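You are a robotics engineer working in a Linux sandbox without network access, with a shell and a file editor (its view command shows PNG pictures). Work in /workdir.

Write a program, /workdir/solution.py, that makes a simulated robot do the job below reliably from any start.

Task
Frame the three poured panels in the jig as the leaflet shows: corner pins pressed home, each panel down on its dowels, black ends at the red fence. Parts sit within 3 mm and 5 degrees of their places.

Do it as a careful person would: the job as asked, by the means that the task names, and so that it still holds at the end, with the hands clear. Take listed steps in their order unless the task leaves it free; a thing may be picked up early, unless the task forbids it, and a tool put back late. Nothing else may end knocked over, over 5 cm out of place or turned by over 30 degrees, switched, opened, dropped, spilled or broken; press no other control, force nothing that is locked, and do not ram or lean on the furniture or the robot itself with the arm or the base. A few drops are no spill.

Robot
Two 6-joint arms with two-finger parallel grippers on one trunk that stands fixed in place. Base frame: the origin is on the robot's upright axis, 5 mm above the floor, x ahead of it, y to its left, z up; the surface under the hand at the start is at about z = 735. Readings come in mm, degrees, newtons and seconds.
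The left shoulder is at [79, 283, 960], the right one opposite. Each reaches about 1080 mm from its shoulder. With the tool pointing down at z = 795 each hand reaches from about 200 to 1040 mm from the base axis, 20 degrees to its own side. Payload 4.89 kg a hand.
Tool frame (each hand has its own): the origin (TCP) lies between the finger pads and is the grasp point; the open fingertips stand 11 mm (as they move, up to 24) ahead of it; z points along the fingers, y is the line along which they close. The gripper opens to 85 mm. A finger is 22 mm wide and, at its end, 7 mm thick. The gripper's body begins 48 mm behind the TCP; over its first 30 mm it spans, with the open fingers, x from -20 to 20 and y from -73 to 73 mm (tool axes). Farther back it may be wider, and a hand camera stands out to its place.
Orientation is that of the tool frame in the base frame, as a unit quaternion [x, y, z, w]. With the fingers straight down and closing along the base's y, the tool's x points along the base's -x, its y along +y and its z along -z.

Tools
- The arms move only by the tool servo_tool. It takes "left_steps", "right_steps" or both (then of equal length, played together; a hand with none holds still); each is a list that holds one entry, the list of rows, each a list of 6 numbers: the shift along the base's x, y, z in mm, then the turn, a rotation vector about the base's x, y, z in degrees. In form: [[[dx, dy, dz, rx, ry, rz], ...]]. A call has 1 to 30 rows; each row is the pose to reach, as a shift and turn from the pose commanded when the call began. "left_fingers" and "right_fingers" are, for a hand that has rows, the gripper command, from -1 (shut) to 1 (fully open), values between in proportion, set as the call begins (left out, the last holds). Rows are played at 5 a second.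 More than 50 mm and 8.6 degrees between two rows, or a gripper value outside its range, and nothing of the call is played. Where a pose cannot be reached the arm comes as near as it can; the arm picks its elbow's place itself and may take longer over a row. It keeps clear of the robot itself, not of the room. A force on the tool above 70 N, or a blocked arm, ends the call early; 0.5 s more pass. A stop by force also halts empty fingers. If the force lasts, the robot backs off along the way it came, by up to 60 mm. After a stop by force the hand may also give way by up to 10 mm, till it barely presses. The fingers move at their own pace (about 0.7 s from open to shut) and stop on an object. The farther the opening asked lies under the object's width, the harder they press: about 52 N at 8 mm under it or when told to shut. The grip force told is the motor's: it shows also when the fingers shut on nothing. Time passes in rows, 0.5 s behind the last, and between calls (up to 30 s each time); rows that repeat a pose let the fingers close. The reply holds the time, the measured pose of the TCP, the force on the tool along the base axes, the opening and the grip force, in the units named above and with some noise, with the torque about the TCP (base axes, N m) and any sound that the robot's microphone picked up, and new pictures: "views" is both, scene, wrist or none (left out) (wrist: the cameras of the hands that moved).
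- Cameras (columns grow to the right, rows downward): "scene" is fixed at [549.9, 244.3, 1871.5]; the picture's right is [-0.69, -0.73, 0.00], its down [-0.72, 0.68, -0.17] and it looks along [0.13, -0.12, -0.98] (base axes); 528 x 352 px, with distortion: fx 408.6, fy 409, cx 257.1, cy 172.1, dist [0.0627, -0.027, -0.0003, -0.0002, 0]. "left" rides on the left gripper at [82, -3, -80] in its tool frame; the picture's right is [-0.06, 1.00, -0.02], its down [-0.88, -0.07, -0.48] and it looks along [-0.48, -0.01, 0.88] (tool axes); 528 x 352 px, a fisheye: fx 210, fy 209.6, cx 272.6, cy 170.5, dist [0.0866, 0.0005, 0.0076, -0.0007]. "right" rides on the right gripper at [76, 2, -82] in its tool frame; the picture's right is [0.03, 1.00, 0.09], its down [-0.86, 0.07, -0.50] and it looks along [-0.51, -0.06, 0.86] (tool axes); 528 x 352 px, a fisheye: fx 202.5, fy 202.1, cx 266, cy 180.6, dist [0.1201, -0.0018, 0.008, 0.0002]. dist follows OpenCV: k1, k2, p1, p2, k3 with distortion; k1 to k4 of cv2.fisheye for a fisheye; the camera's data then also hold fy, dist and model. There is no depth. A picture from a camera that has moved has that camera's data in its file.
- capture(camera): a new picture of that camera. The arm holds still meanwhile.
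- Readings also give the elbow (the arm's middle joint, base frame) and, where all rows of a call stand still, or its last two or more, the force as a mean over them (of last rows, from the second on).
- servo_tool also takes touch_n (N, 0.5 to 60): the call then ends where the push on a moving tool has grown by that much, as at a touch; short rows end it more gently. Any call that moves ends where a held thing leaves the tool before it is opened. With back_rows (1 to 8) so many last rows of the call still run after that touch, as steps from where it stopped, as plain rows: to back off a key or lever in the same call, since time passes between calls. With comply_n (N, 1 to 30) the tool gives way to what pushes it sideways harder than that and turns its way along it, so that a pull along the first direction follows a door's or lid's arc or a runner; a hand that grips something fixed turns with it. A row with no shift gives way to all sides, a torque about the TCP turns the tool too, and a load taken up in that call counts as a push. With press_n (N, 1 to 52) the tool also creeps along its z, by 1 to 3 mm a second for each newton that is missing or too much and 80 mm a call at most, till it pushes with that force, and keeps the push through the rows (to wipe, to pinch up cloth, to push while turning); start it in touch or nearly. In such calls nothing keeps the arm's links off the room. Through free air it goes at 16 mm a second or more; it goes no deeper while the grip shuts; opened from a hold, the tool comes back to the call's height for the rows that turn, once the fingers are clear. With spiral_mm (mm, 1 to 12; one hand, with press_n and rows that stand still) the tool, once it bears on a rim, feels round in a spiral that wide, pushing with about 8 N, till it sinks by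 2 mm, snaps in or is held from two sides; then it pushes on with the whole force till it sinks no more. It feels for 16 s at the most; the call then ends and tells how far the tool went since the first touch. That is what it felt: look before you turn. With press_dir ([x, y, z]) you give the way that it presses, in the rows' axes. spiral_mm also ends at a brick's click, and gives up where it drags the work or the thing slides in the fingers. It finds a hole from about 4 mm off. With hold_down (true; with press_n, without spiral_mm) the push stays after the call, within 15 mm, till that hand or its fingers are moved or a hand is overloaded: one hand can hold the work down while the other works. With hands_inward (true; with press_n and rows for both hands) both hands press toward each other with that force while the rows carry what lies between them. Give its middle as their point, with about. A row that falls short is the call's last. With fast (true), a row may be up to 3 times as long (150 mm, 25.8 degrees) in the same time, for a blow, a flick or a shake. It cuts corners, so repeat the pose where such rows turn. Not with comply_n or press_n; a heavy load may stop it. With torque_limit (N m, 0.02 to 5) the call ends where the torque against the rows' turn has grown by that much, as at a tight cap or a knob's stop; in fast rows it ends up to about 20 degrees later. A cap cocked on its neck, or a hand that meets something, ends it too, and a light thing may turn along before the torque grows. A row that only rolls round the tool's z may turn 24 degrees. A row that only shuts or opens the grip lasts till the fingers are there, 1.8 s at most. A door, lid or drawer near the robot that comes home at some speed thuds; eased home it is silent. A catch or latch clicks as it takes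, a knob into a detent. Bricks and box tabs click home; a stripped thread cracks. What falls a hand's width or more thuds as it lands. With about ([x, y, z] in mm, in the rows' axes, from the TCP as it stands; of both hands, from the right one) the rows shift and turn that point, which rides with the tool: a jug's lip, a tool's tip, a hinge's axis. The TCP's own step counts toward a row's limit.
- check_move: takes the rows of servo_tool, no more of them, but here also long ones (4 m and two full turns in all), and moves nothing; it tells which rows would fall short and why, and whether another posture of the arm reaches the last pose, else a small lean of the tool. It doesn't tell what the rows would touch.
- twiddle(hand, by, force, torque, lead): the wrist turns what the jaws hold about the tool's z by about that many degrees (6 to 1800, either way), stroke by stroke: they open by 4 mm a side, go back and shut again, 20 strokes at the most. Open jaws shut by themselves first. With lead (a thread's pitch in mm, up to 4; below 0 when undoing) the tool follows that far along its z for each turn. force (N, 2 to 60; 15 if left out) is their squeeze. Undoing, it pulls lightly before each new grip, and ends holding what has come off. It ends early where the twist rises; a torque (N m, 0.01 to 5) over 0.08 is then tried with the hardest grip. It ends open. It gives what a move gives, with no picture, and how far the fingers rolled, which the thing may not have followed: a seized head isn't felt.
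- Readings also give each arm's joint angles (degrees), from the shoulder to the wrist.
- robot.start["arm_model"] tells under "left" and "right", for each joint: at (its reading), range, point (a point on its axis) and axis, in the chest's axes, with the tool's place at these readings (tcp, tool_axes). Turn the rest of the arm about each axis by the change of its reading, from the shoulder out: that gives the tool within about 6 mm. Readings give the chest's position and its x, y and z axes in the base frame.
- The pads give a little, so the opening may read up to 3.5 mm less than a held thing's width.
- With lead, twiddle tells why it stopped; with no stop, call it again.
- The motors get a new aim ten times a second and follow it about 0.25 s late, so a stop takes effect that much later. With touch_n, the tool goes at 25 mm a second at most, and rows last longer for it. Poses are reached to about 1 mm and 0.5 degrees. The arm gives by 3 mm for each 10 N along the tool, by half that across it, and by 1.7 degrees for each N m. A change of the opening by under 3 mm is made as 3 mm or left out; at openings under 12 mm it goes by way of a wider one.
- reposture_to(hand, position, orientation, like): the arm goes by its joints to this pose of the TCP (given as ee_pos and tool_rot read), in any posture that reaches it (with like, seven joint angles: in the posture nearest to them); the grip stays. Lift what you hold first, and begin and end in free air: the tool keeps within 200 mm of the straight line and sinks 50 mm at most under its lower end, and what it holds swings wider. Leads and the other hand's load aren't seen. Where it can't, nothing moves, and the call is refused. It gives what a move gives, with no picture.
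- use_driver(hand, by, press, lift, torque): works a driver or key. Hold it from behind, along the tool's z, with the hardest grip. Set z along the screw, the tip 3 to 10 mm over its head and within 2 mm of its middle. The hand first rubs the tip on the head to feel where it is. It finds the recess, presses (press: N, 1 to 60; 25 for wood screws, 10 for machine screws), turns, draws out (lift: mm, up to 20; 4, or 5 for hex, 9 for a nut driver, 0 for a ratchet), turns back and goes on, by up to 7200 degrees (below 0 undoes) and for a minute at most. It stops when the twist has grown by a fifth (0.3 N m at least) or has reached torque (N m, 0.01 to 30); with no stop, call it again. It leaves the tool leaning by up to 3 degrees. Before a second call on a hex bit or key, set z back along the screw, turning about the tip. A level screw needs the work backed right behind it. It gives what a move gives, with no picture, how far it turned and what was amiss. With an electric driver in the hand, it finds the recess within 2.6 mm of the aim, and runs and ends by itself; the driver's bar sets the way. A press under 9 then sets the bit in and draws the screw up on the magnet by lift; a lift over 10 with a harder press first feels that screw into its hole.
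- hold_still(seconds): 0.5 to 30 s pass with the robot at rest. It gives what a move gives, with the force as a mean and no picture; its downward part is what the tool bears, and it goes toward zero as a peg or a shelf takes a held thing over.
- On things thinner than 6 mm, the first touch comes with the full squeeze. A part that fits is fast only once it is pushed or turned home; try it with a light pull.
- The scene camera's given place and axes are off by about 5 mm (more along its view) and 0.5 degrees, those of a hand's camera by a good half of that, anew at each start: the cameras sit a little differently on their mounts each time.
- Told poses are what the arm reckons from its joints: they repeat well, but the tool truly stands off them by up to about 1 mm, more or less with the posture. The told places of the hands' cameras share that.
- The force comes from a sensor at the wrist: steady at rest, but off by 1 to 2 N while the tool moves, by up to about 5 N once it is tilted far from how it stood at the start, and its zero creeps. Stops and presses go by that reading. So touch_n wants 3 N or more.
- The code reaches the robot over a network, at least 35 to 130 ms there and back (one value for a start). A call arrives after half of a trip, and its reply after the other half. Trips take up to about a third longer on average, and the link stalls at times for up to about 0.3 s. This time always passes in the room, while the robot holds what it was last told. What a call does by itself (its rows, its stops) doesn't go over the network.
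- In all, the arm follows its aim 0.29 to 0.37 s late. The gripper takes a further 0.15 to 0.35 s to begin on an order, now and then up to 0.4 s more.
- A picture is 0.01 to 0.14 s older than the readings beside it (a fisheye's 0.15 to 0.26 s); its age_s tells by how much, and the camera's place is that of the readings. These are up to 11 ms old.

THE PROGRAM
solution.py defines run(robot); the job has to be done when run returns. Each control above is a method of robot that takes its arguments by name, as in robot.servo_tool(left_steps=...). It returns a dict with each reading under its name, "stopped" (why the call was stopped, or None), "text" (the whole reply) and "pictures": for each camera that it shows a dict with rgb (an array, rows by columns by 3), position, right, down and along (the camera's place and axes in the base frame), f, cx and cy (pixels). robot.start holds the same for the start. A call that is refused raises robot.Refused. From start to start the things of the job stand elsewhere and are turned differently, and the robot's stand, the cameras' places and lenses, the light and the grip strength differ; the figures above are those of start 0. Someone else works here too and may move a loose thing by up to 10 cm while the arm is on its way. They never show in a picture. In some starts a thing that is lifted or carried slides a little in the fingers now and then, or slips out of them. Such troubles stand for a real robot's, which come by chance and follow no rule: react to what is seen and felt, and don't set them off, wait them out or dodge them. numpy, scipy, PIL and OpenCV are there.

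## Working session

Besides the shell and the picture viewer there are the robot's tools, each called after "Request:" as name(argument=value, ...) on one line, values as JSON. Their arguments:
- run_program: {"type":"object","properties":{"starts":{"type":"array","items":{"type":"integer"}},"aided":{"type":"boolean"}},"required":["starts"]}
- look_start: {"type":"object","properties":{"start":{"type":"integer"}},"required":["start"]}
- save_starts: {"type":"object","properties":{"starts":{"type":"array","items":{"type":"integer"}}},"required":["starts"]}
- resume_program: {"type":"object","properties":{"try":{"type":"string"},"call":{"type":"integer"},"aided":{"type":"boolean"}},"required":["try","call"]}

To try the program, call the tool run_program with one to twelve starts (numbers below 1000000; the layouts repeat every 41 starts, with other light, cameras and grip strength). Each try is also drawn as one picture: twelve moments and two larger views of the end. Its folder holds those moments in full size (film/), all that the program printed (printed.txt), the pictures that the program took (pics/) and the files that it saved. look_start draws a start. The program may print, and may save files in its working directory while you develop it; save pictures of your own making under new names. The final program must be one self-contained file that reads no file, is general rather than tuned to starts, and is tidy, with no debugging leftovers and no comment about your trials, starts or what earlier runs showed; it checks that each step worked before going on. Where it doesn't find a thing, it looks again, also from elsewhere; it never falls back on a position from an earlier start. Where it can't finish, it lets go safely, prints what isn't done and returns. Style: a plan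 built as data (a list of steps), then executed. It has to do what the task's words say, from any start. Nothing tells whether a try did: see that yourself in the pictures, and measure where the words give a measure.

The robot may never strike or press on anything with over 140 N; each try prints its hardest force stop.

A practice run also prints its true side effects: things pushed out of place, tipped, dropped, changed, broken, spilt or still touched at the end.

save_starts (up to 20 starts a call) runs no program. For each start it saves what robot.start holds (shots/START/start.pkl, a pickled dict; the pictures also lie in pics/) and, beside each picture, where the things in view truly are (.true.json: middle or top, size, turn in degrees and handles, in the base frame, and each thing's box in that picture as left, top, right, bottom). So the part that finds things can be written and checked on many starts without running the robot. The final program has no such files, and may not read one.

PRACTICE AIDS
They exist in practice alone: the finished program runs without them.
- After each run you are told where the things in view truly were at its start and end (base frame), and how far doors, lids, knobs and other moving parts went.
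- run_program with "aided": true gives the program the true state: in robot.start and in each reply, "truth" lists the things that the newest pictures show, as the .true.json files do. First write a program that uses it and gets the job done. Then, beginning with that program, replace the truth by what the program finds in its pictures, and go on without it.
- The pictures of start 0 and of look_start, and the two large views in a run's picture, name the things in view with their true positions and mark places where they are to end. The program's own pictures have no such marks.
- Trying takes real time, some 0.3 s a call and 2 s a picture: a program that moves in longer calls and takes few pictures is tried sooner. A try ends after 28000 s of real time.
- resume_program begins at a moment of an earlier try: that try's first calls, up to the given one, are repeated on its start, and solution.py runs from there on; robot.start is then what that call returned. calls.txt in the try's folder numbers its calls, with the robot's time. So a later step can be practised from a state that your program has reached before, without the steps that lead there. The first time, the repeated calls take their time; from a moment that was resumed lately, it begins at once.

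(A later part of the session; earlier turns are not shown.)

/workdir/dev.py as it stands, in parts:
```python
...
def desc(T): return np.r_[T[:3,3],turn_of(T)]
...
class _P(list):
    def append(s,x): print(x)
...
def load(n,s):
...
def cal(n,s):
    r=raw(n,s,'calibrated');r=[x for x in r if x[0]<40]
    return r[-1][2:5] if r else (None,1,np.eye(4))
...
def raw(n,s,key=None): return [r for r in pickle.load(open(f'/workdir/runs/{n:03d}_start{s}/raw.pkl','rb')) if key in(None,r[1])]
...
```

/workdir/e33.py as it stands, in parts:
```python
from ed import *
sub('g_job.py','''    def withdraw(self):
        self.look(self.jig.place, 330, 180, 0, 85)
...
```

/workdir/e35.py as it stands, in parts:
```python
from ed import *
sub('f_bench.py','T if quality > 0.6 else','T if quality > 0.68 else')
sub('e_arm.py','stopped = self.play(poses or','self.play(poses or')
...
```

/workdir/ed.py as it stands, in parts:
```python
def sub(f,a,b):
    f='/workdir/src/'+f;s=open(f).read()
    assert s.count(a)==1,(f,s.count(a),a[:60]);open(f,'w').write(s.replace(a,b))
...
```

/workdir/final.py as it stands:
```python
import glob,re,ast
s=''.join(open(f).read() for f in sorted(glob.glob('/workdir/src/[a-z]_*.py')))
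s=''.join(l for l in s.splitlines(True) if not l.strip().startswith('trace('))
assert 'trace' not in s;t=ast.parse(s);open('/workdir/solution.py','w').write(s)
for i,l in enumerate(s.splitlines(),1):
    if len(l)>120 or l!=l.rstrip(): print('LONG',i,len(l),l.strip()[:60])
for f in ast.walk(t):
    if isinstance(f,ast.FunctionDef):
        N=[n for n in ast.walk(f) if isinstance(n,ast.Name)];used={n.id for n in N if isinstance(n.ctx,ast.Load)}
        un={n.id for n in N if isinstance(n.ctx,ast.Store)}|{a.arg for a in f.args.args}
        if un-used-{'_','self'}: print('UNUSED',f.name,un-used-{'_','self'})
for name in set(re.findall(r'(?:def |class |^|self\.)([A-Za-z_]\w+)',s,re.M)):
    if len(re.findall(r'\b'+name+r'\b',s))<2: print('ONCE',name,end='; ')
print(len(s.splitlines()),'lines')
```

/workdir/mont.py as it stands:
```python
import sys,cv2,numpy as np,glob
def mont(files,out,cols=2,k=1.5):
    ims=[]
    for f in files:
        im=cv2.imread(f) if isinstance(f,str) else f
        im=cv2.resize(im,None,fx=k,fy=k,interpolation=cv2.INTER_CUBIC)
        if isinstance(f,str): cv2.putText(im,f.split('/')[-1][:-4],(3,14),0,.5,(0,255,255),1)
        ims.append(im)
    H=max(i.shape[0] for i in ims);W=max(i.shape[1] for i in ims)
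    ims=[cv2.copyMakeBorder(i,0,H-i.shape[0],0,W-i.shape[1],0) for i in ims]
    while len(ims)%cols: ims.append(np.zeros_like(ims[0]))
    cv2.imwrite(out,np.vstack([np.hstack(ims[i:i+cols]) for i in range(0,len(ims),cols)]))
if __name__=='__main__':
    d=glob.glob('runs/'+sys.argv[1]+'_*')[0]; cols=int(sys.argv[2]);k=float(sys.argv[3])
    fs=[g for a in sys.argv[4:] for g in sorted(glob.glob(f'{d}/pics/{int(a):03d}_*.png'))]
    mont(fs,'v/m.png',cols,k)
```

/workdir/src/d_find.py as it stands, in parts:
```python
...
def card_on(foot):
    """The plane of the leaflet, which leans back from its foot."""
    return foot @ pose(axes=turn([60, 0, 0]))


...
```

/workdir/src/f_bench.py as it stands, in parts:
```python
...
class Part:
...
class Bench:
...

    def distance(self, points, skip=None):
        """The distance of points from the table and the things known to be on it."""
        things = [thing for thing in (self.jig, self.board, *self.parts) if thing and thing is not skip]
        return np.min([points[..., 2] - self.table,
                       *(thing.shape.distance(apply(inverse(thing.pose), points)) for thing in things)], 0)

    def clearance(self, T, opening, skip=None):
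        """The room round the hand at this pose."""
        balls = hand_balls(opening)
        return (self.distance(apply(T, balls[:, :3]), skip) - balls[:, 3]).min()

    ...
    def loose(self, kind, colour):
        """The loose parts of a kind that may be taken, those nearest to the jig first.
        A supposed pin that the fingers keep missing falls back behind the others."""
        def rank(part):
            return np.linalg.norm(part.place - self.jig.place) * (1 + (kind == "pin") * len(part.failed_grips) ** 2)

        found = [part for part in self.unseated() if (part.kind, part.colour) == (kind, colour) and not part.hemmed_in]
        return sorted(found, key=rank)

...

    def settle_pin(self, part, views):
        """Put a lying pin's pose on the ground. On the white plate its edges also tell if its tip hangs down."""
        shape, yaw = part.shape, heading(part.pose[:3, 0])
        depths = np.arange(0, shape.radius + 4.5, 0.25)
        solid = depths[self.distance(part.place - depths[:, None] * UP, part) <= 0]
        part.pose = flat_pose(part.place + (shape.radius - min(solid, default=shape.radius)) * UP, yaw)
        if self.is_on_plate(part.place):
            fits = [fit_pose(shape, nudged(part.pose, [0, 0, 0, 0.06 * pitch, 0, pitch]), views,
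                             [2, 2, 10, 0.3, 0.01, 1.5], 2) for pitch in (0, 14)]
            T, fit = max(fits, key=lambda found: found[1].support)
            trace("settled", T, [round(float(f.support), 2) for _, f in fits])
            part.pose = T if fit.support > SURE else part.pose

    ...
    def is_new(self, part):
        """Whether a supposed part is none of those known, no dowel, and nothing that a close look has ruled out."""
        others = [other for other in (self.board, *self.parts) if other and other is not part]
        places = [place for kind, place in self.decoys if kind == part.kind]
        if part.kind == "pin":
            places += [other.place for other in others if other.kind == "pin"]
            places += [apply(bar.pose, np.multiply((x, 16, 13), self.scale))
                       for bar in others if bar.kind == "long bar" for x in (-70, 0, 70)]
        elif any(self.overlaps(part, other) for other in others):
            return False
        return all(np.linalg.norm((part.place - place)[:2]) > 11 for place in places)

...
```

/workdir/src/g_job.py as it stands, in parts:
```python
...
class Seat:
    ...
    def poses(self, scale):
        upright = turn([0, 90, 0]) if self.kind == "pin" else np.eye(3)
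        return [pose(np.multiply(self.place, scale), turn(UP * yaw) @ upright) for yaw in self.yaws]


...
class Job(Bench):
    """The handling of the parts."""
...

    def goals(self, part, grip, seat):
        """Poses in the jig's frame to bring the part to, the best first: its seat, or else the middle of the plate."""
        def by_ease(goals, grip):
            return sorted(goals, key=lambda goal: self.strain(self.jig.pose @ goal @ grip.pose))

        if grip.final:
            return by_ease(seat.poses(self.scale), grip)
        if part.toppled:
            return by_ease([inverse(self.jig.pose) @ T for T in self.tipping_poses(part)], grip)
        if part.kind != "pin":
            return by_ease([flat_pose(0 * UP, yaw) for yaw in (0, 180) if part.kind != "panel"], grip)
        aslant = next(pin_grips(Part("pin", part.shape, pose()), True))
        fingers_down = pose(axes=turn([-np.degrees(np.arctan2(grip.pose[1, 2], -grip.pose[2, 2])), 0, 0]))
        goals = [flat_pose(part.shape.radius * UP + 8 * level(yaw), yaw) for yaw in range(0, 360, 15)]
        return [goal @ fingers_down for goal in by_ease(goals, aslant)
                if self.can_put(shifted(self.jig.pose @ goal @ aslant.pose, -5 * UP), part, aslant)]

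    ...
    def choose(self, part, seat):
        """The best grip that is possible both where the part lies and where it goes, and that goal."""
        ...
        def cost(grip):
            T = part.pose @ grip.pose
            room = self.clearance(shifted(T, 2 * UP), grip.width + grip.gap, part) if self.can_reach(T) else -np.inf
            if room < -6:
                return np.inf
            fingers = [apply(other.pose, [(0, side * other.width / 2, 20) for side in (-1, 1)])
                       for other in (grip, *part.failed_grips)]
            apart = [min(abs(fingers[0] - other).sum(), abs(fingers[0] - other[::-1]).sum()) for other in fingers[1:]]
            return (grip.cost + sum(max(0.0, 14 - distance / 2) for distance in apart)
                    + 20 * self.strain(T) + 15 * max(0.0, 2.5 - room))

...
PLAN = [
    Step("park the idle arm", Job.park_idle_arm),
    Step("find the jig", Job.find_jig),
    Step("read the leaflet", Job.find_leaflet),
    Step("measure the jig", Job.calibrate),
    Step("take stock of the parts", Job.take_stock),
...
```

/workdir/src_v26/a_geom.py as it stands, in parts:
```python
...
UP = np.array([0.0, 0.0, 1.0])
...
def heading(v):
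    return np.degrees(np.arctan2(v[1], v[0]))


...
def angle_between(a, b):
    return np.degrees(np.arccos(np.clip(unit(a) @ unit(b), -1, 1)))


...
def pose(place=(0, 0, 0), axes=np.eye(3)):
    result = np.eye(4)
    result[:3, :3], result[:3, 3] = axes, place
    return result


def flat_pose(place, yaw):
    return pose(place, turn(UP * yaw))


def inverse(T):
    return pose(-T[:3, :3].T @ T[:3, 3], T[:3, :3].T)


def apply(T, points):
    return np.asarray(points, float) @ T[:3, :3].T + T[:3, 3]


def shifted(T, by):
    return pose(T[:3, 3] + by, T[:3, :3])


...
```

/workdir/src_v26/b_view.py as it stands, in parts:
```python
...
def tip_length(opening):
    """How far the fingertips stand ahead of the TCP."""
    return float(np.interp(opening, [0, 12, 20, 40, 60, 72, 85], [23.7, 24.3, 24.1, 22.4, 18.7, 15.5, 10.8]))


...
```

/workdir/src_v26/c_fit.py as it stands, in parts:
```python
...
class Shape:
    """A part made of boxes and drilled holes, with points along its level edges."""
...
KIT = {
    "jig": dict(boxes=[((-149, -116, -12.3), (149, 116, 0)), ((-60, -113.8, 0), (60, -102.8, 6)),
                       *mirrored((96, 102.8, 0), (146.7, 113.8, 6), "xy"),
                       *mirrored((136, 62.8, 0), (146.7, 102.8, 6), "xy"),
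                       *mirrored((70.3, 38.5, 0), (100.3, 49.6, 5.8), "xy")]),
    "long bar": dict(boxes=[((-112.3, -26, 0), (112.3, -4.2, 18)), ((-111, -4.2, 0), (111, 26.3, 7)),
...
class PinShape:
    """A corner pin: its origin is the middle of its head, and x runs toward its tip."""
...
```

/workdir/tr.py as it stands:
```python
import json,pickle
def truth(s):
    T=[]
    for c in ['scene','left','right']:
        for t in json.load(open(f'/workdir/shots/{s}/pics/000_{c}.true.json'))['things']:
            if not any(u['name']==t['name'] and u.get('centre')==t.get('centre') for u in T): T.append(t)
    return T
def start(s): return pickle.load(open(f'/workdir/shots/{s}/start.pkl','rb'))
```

View /workdir/o.png

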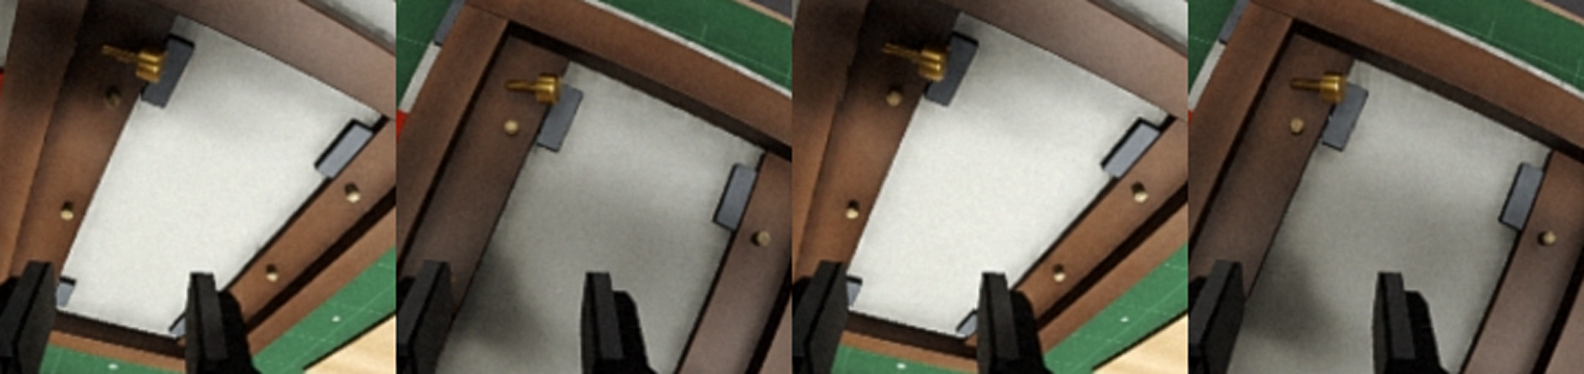

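```bash
cd /workdir && cp -r src src_v32 && cat > e36.py <<'E'
from ed import *
sub('f_bench.py','''        return np.min([points[..., 2] - self.table,
                       *(thing.shape.distance(apply(inverse(thing.pose), points)) for thing in things)], 0)
''','''        return np.min([points[..., 2] - self.table,
                       *(thing.shape.distance(apply(inverse(thing.pose), points)) for thing in things),
                       *(np.linalg.norm(points - dowel, axis=-1) - 4 for dowel in self.dowels(things))], 0)
''')
sub('f_bench.py','''    def distance(self, points, skip=None):
''','''    def dowels(self, things):
        """The middles of the dowels on the long bars among these things."""
        return [apply(bar.pose, np.multiply((x, 16, 13), self.scale))
                for bar in things if bar.kind == "long bar" for x in (-70, 0, 70)]

    def distance(self, points, skip=None):
''')
sub('f_bench.py','''            places += [other.place for other in others if other.kind == "pin"]
            places += [apply(bar.pose, np.multiply((x, 16, 13), self.scale))
                       for bar in others if bar.kind == "long bar" for x in (-70, 0, 70)]
''','''            places += [other.place for other in others if other.kind == "pin"] + self.dowels(others)
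''')
sub('f_bench.py','''        """The loose parts of a kind that may be taken, those nearest to the jig first.
        A supposed pin that the fingers keep missing falls back behind the others."""
        def rank(part):
            return np.linalg.norm(part.place - self.jig.place) * (1 + (kind == "pin") * len(part.failed_grips) ** 2)
''','''        """The loose parts of a kind that may be taken, those nearest to the jig first. A pin that may roll
        off the board goes ahead of the others; a supposed one that the fingers keep missing falls behind."""
        def rank(part):
            way = np.linalg.norm(part.place - self.jig.place)
            if kind != "pin":
                return way
            return (min(way, 130) if self.is_on_brink(part.place) else way) * (1 + len(part.failed_grips) ** 2)
''')
sub('f_bench.py','''    def settle_pin(self, part, views):
''','''    def is_on_brink(self, place):
        """Whether a place is at the board's edge."""
        board = self.board
        return bool(board) and abs((abs(apply(inverse(board.pose), place)) - board.shape.high)[:2].max()) < 8

    def settle_pin(self, part, views):
''')
sub('g_job.py','''            if room < -6:
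                return np.inf
''','''            if room < -6 or self.clamps_dowel(T, part, grip):
                return np.inf
''')
sub('g_job.py','''    def goals(self, part, grip, seat):
''','''    def clamps_dowel(self, T, part, grip):
        """Whether the fingers would shut on a dowel along with the part, and so carry off the dowel's bar."""
        jaws = (11 + 3, (grip.width + grip.gap) / 2 + 3, tip_length(0) + 4)
        return any((abs(apply(inverse(T), dowel)) < jaws).all()
                   for dowel in self.dowels(other for other in self.parts if other is not part))

    def goals(self, part, grip, seat):
''')
E
python e36.py && sh build.sh && cat dev.py && ls t4*.py && head -40 t45.py; python tt.py 032 5333 250 290 | cut -c1-160 | head -30
```

```text
import glob,pickle,sys,time
for _f in sorted(glob.glob('/workdir/src/[a-z]_*.py')): exec(compile(open(_f).read(),_f,'exec'))
from mont import mont
import tr
np.set_printoptions(precision=2,suppress=True,linewidth=200)
def desc(T): return np.r_[T[:3,3],turn_of(T)]
def start_views(s):
    st=tr.start(s);V={}
    for c in('scene','left','right'):
        tool=None if c=='scene' else pose(st[c+'_ee_pos'],Rotation.from_quat(st[c+'_tool_rot']).as_matrix())
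        V[c]=View(st['pictures'][c],tool)
    return V

exec(open('/workdir/hook.py').read())
class _P(list):
    def append(s,x): print(x)
TRACE=_P()
def load(n,s):
    d=f'/workdir/runs/{int(n):03d}_start{s}';st,log=pickle.load(open(d+'/log.pkl','rb'))
    files=sorted(glob.glob(d+'/pics/*.png'),key=lambda f:int(f.split('/')[-1].split('_')[0]));files=[f for f in files if not f.split('/')[-1].startswith('000')]
    k=0
    for _,_,o in log:
        for c,p in o['pictures'].items():
            if k<len(files): p['rgb']=cv2.imread(files[k])[...,::-1].copy();p['file']=files[k]
            k+=1
    if k!=len(files): print('PICS',k,len(files))
    return st,log
class End(Exception): pass
class Replay:
    Refused=KeyError
    def __init__(s,n,start,upto=10**9): s.start,s.log=load(n,start);s.i=0;s.upto=upto;LOG.clear()
    def __getattr__(s,name):
        def call(**kw):
            if s.i>=min(len(s.log),s.upto) or s.log[s.i][0]!=name: raise End(s.i)
            s.i+=1;LOG.append(0);return s.log[s.i-1][2]
        return call
def cal(n,s):
    r=raw(n,s,'calibrated');r=[x for x in r if x[0]<40]
    return r[-1][2:5] if r else (None,1,np.eye(4))
def views(n,s):
    st,log=load(n,s);C=raw(n,s,'calibrated');V={};o0=st
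    for i,(name,kw,o) in enumerate(log):
        if 'left_ee_pos' in o: o0=o
        for c in ('left','right'):
          if c in o['pictures'] and 'rgb' in o['pictures'][c]:
            ME=([np.eye(4)]+[r[4] for r in C if r[0]<=i+1])[-1]
            v=V[i+1]=View(o['pictures'][c],pose(o0[c+'_ee_pos'],Rotation.from_quat(o0[c+'_tool_rot']).as_matrix()),o0[c+'_grip_width'],ME);v.truth=o.get('truth');v.raw=o['pictures'][c]['rgb'][...,::-1].copy()
    return V
def bgr(x): return np.uint8(np.clip(x,0,255))[...,::-1].copy()
def true_pose(t,sc):
    n=t['name'];c=np.array(t['centre'])
    if 'corner' in n: return c
    return flat_pose(c-UP*9*sc,t['yaw']+(90 if 'poured' in n else 0))
def raw(n,s,key=None): return [r for r in pickle.load(open(f'/workdir/runs/{n:03d}_start{s}/raw.pkl','rb')) if key in(None,r[1])]
def runs(*ns): return [(n,int(d.split('start')[1].split('/')[0])) for n in ns for d in sorted(glob.glob(f'/workdir/runs/{n:03d}_start*/raw.pkl'))]
NAME={'long bar':'long','short bar':'short','panel':'poured','pin':'corner','jig':'jig'}
def nearest(v,kind,p): return min([t for t in v.truth if NAME[kind] in t['name']],key=lambda t:np.linalg.norm(t['centre']-p),default=None)
def shape_of(kind,sc): return PinShape(sc) if kind=='pin' else Shape(**KIT[kind],scale=sc)
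def assembly_of(k,sc):
    seats=[st.arguments[0] for st in PLAN if st.action is Job.fill][:k]
    members=[(KIT['jig'],pose())]+[(KIT[x.kind],x.poses(1.0)[0]) for x in seats if x.kind in KIT]
    return Shape(*([apply(T, item) for sizes, T in members for item in sizes.get(key, ())] for key in ("boxes", "holes")), sc)
def overlay(v,items,c,half=(110,75),z=3):
    im=cv2.resize(v.raw,None,fx=z,fy=z,interpolation=cv2.INTER_CUBIC)
    for sh,T,col in items:
        for p in Edges(v,v.pose,sh,T,2,()).at: cv2.circle(im,tuple(np.int32((p+.5)*z)),1,col,-1)
    c=v.project(c)*z;return cv2.getRectSubPix(im,(2*half[0]*z,2*half[1]*z),(float(c[0]),float(c[1])))
def aims():
    C=pickle.load(open('/workdir/aims.pkl','rb'))
    for c in C:
        v=View.__new__(View);v.__dict__=c['view'];v.rgb=cv2.GaussianBlur(np.float32(v.raw[...,::-1]),(0,0),0.6);v.light=255*(v.rgb/255)**1.8;c['view']=v
    return C
t4.py
t40.py
t41.py
t42.py
t43.py
t44.py
t45.py
from dev import *
import dev
dev.TRACE=[]
out=[]
def ledge(T,vs,sc):
    b=[];d=[]
    for v in vs:
        c=Chart(v,T@pose(7*sc*UP),110*sc,2);x,y,_=apply(inverse(T),c.points).transpose(2,0,1)/sc
        m=(abs(x)<105)&(y>8)&(y<24)&c.seen
        b.append(c.brown()[m].mean() if m.any() else 0)
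    return np.mean(b)
for n,s in runs(22,25,28,31):
    R=[r for r in raw(n,s,'examined') if r[2]=='long bar' and r[5]>.47][:4]
    V=views(n,s);_,sc,_=cal(n,s);sh=shape_of('long bar',sc)
    for r in R:
        vs=[V[k] for k in sorted(V) if k<=r[0]][-2:];T=r[4]
        t=nearest(vs[-1],'long bar',T[:3,3]) if vs[-1].truth else None
        if not t: continue
        a=measure_block('long bar',sh,T,vs,(10,5,5));b=measure_block('long bar',sh,T@flat_pose((0,2*sh.holes[0,1],0),180),vs,2)
        if abs(wrap(t['yaw']-heading(T[:3,0])))>90: a,b=b,a
        out.append((s,r[0],a[1],b[1],ledge(a[0],vs,sc),ledge(b[0],vs,sc)))
A=np.array(out);print(len(A));print(A[np.argsort(A[:,2]-A[:,3])][:10]);print(A[np.argsort(A[:,4]-A[:,5])][:8])
[251] pin proud 6.228
[252] pin pressed 0.428
[253] STEP seat the near right pin
[259] examined pin [407.7 -118.3 725.8 30. 0. 0. ] 0.002
[259] board [527.8 -221.3 748.3 -125.2 -0. -0. ] 0.666 [0.67]
[265] examined pin [393.5 -279.3 761.8 -145. 4. 0. ] 0.832
[265] board [527.7 -221.5 748.3 -125.2 -0. -0. ] 0.856 [0.86]
[265] pick pin [1. -0. 18.5 0. 0. 180. ] 100 False
[268] touched -0.799
[270] gripped 13.6 13.92
[281] jig [0.17 -0.48 0.68 -0.19 -0. 0. ] 0.874 0.838
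[281] examined pin [743.3 15.3 765.6 -110. 0. 0. ] 0.745
[281] settled [743.2 15.1 767.8 -115.0 -0.51 0.02] [0.92, 0.76]
[281] pick pin [-16.9 0.01 17.1 0.03 -55.4 179.9] 0 True
[284] touched -0.711
[286] gripped 13.6 13.92
[289] jig [1.24 -1.36 0.77 -0.02 -0. -0. ] 0.685 0.755
[289] in hand [0.67 -0.11 0.65 0.19 -1.05 -0. ] [0.91] 0.8
[289] hole [0.33 0.16 0. ] 0.643
```

```bash
cd /workdir && cat > t46.py <<'E'
from dev import *
import dev
dev.TRACE=[]
st,log=pickle.load(open('runs/032_start5344/log.pkl','rb'))
class R: start=st;Refused=KeyError
def mk():
    job=Job(R());T,sc,ME=cal(32,5344)
    job.scale=sc;job.table=T[2,3]-12*sc
    job.shapes={"pin": PinShape(sc), **{kind: Shape(**sizes, scale=sc) for kind, sizes in KIT.items()}}
    T=[r for r in raw(32,5344,'_inspect') if r[0]<300][-1][4]
    job.jig=Part('jig',job.shapes['jig'],T)
    foot=raw(32,5344,'foot')[-1][2];job.leaflet=Part("leaflet", Shape([((-245, 0, -200), (245, 345, 15))]), card_on(foot))
    seats=[s.arguments[0] for s in PLAN if s.action is Job.fill]
    for s in seats[:4]: job.parts.append(Part(s.kind,job.shapes[s.kind],T@s.poses(sc)[0],seat=s))
    return job,seats,sc
job,seats,sc=mk()
P=[r for r in raw(32,5344,'examined') if r[0]==316][0][4]
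pin=Part('pin',job.shapes['pin'],P);job.parts.append(pin);job.settle_pin(pin,[])
print(desc(inverse(job.jig.pose)@pin.pose))
for k in range(5):
    t=time.time();g,goal=job.choose(pin,seats[4])
    if not g: print('none');break
    T=inverse(job.jig.pose)@pin.pose@g.pose
    print(T[:3,3],heading(T[:3,1]),angle_between(T[:3,2],-UP),g.width,g.cost,job.clearance(shifted(pin.pose@g.pose,2*UP),g.width+g.gap,pin),round(time.time()-t,1));pin.failed_grips.append(g)
rng=np.random.default_rng(0);n=0
while n<30:
    pin.failed_grips=[]
    pin.pose=job.jig.pose@flat_pose((rng.uniform(-105,105),rng.choice([-1,1])*rng.uniform(40,75),13.5),rng.uniform(0,360));job.settle_pin(pin,[])
    if job.distance(apply(pin.pose,pin.shape.solids).reshape(-1,3)+1.0*UP,pin).min()<0: continue
    n+=1;g,goal=job.choose(pin,seats[4]);L=inverse(job.jig.pose)@pin.pose
    print(L[:3,3].round(),round(heading(L[:3,0])),g and (round(g.width),g.cost,round(job.clearance(shifted(pin.pose@g.pose,2*UP),g.width+g.gap,pin),1)))
E
python t46.py
```

```text
[-89.21 -51.21  12.98  -0.04   0.02 -80.24]
[-86.58 -57.29  34.28] -155.24416423933454 15.004840898076377 14.655628150516266 119 -0.6411242110983819 0.4
[-88.63 -54.49  34.28] -170.24416799749056 15.005915163868275 12.618953611298295 123 -0.5863852289644456 0.4
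[-88.26 -53.66  34.28] -155.24416423933454 15.004840898076377 14.655628150516266 123 -0.6453060873204413 0.4
[-89.03 -52.19  32.26] -170.24416799749056 0.04079826932646332 12.618953611298295 100 -2.134531001996203 0.4
[-81.43 -55.15  34.27] 114.75583237524746 15.040517149620454 24.81406088254757 127 -1.8430819468414121 0.4
[29. 41. 13.] 6 (13, 100, np.float64(3.9))
[-104.   70.   13.] 12 (25, 137, np.float64(-3.6))
[48. 70. 13.] -165 (25, 135, np.float64(1.3))
[-42. -55.  13.] 10 (23, 110, np.float64(3.4))
[-79. -63.  13.] -138 (15, 123, np.float64(-2.4))
[-77.  65.  13.] -171 (23, 133, np.float64(-2.5))
[-30. -60.  13.] 116 (15, 104, np.float64(3.4))
[20. 54. 13.] -40 (13, 100, np.float64(3.5))
[-57. -62.  13.] 30 (15, 112, np.float64(0.3))
[-93.  52.  13.] 54 (15, 108, np.float64(1.8))
[-10.  48.  13.] 19 (13, 104, np.float64(3.6))
[ 93. -53.  13.] 38 (13, 104, np.float64(1.0))
[27. 55. 13.] -16 (15, 108, np.float64(2.7))
[-1. 59. 20.] -77 (13, 115, np.float64(9.4))
[-18. -65.  13.] -24 (15, 127, np.float64(-1.4))
[-81.  66.  13.] -26 (25, 122, np.float64(-3.2))
[ 82. -57.  13.] 84 (23, 124, np.float64(3.0))
[ 46. -67.  13.] -175 (23, 133, np.float64(2.8))
[ 90. -42.  12.] -57 (13, 108, np.float64(2.2))
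[-91.  55.  13.] -12 (13, 119, np.float64(2.3))
[ 13. -49.  13.] 87 (15, 108, np.float64(3.7))
[ 13. -54.  13.] -65 (25, 122, np.float64(4.5))
[ 11. -70.  13.] 52 (13, 123, np.float64(-1.9))
[68. 69. 13.] 4 (23, 129, np.float64(-2.3))
[-28. -43.  13.] -125 (13, 100, np.float64(3.9))
[-40. -49.  13.] -49 (13, 100, np.float64(3.5))
[ 80. -52.  13.] -2 (13, 104, np.float64(3.1))
[-39.  46.  13.] -43 (13, 100, np.float64(3.9))
[-75. -65.  13.] 60 (13, 123, np.float64(-3.7))
[-38.  47.  13.] -118 (13, 100, np.float64(3.9))
```

```bash
cd /workdir && grep -n "clamps_dowel\|is_on_brink\|def dowels" src/*.py && python final.py && cp solution.py solution_v33.py && rm -rf src_v33 && cp -r src src_v33 && grep -n "truth\|open(\|pickle\|import " solution.py; python - <<'E'
c=[6000+7*i for i in range(12)];print(c,[x%41 for x in c])
E
```

```text
src/f_bench.py:59:    def dowels(self, things):
src/f_bench.py:224:            return (min(way, 130) if self.is_on_brink(part.place) else way) * (1 + len(part.failed_grips) ** 2)
src/f_bench.py:275:    def is_on_brink(self, place):
src/g_job.py:101:    def clamps_dowel(self, T, part, grip):
src/g_job.py:144:            if room < -6 or self.clamps_dowel(T, part, grip):
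UNUSED outline {'pixel'}
ONCE run; ONCE fails; 1809 lines
10:import copy
11:import itertools
12:from dataclasses import dataclass, field
13:from functools import cached_property
15:import cv2
16:import numpy as np
17:from scipy import ndimage
18:from scipy.spatial.transform import Rotation
[6000, 6007, 6014, 6021, 6028, 6035, 6042, 6049, 6056, 6063, 6070, 6077] [14, 21, 28, 35, 1, 8, 15, 22, 29, 36, 2, 9]
```

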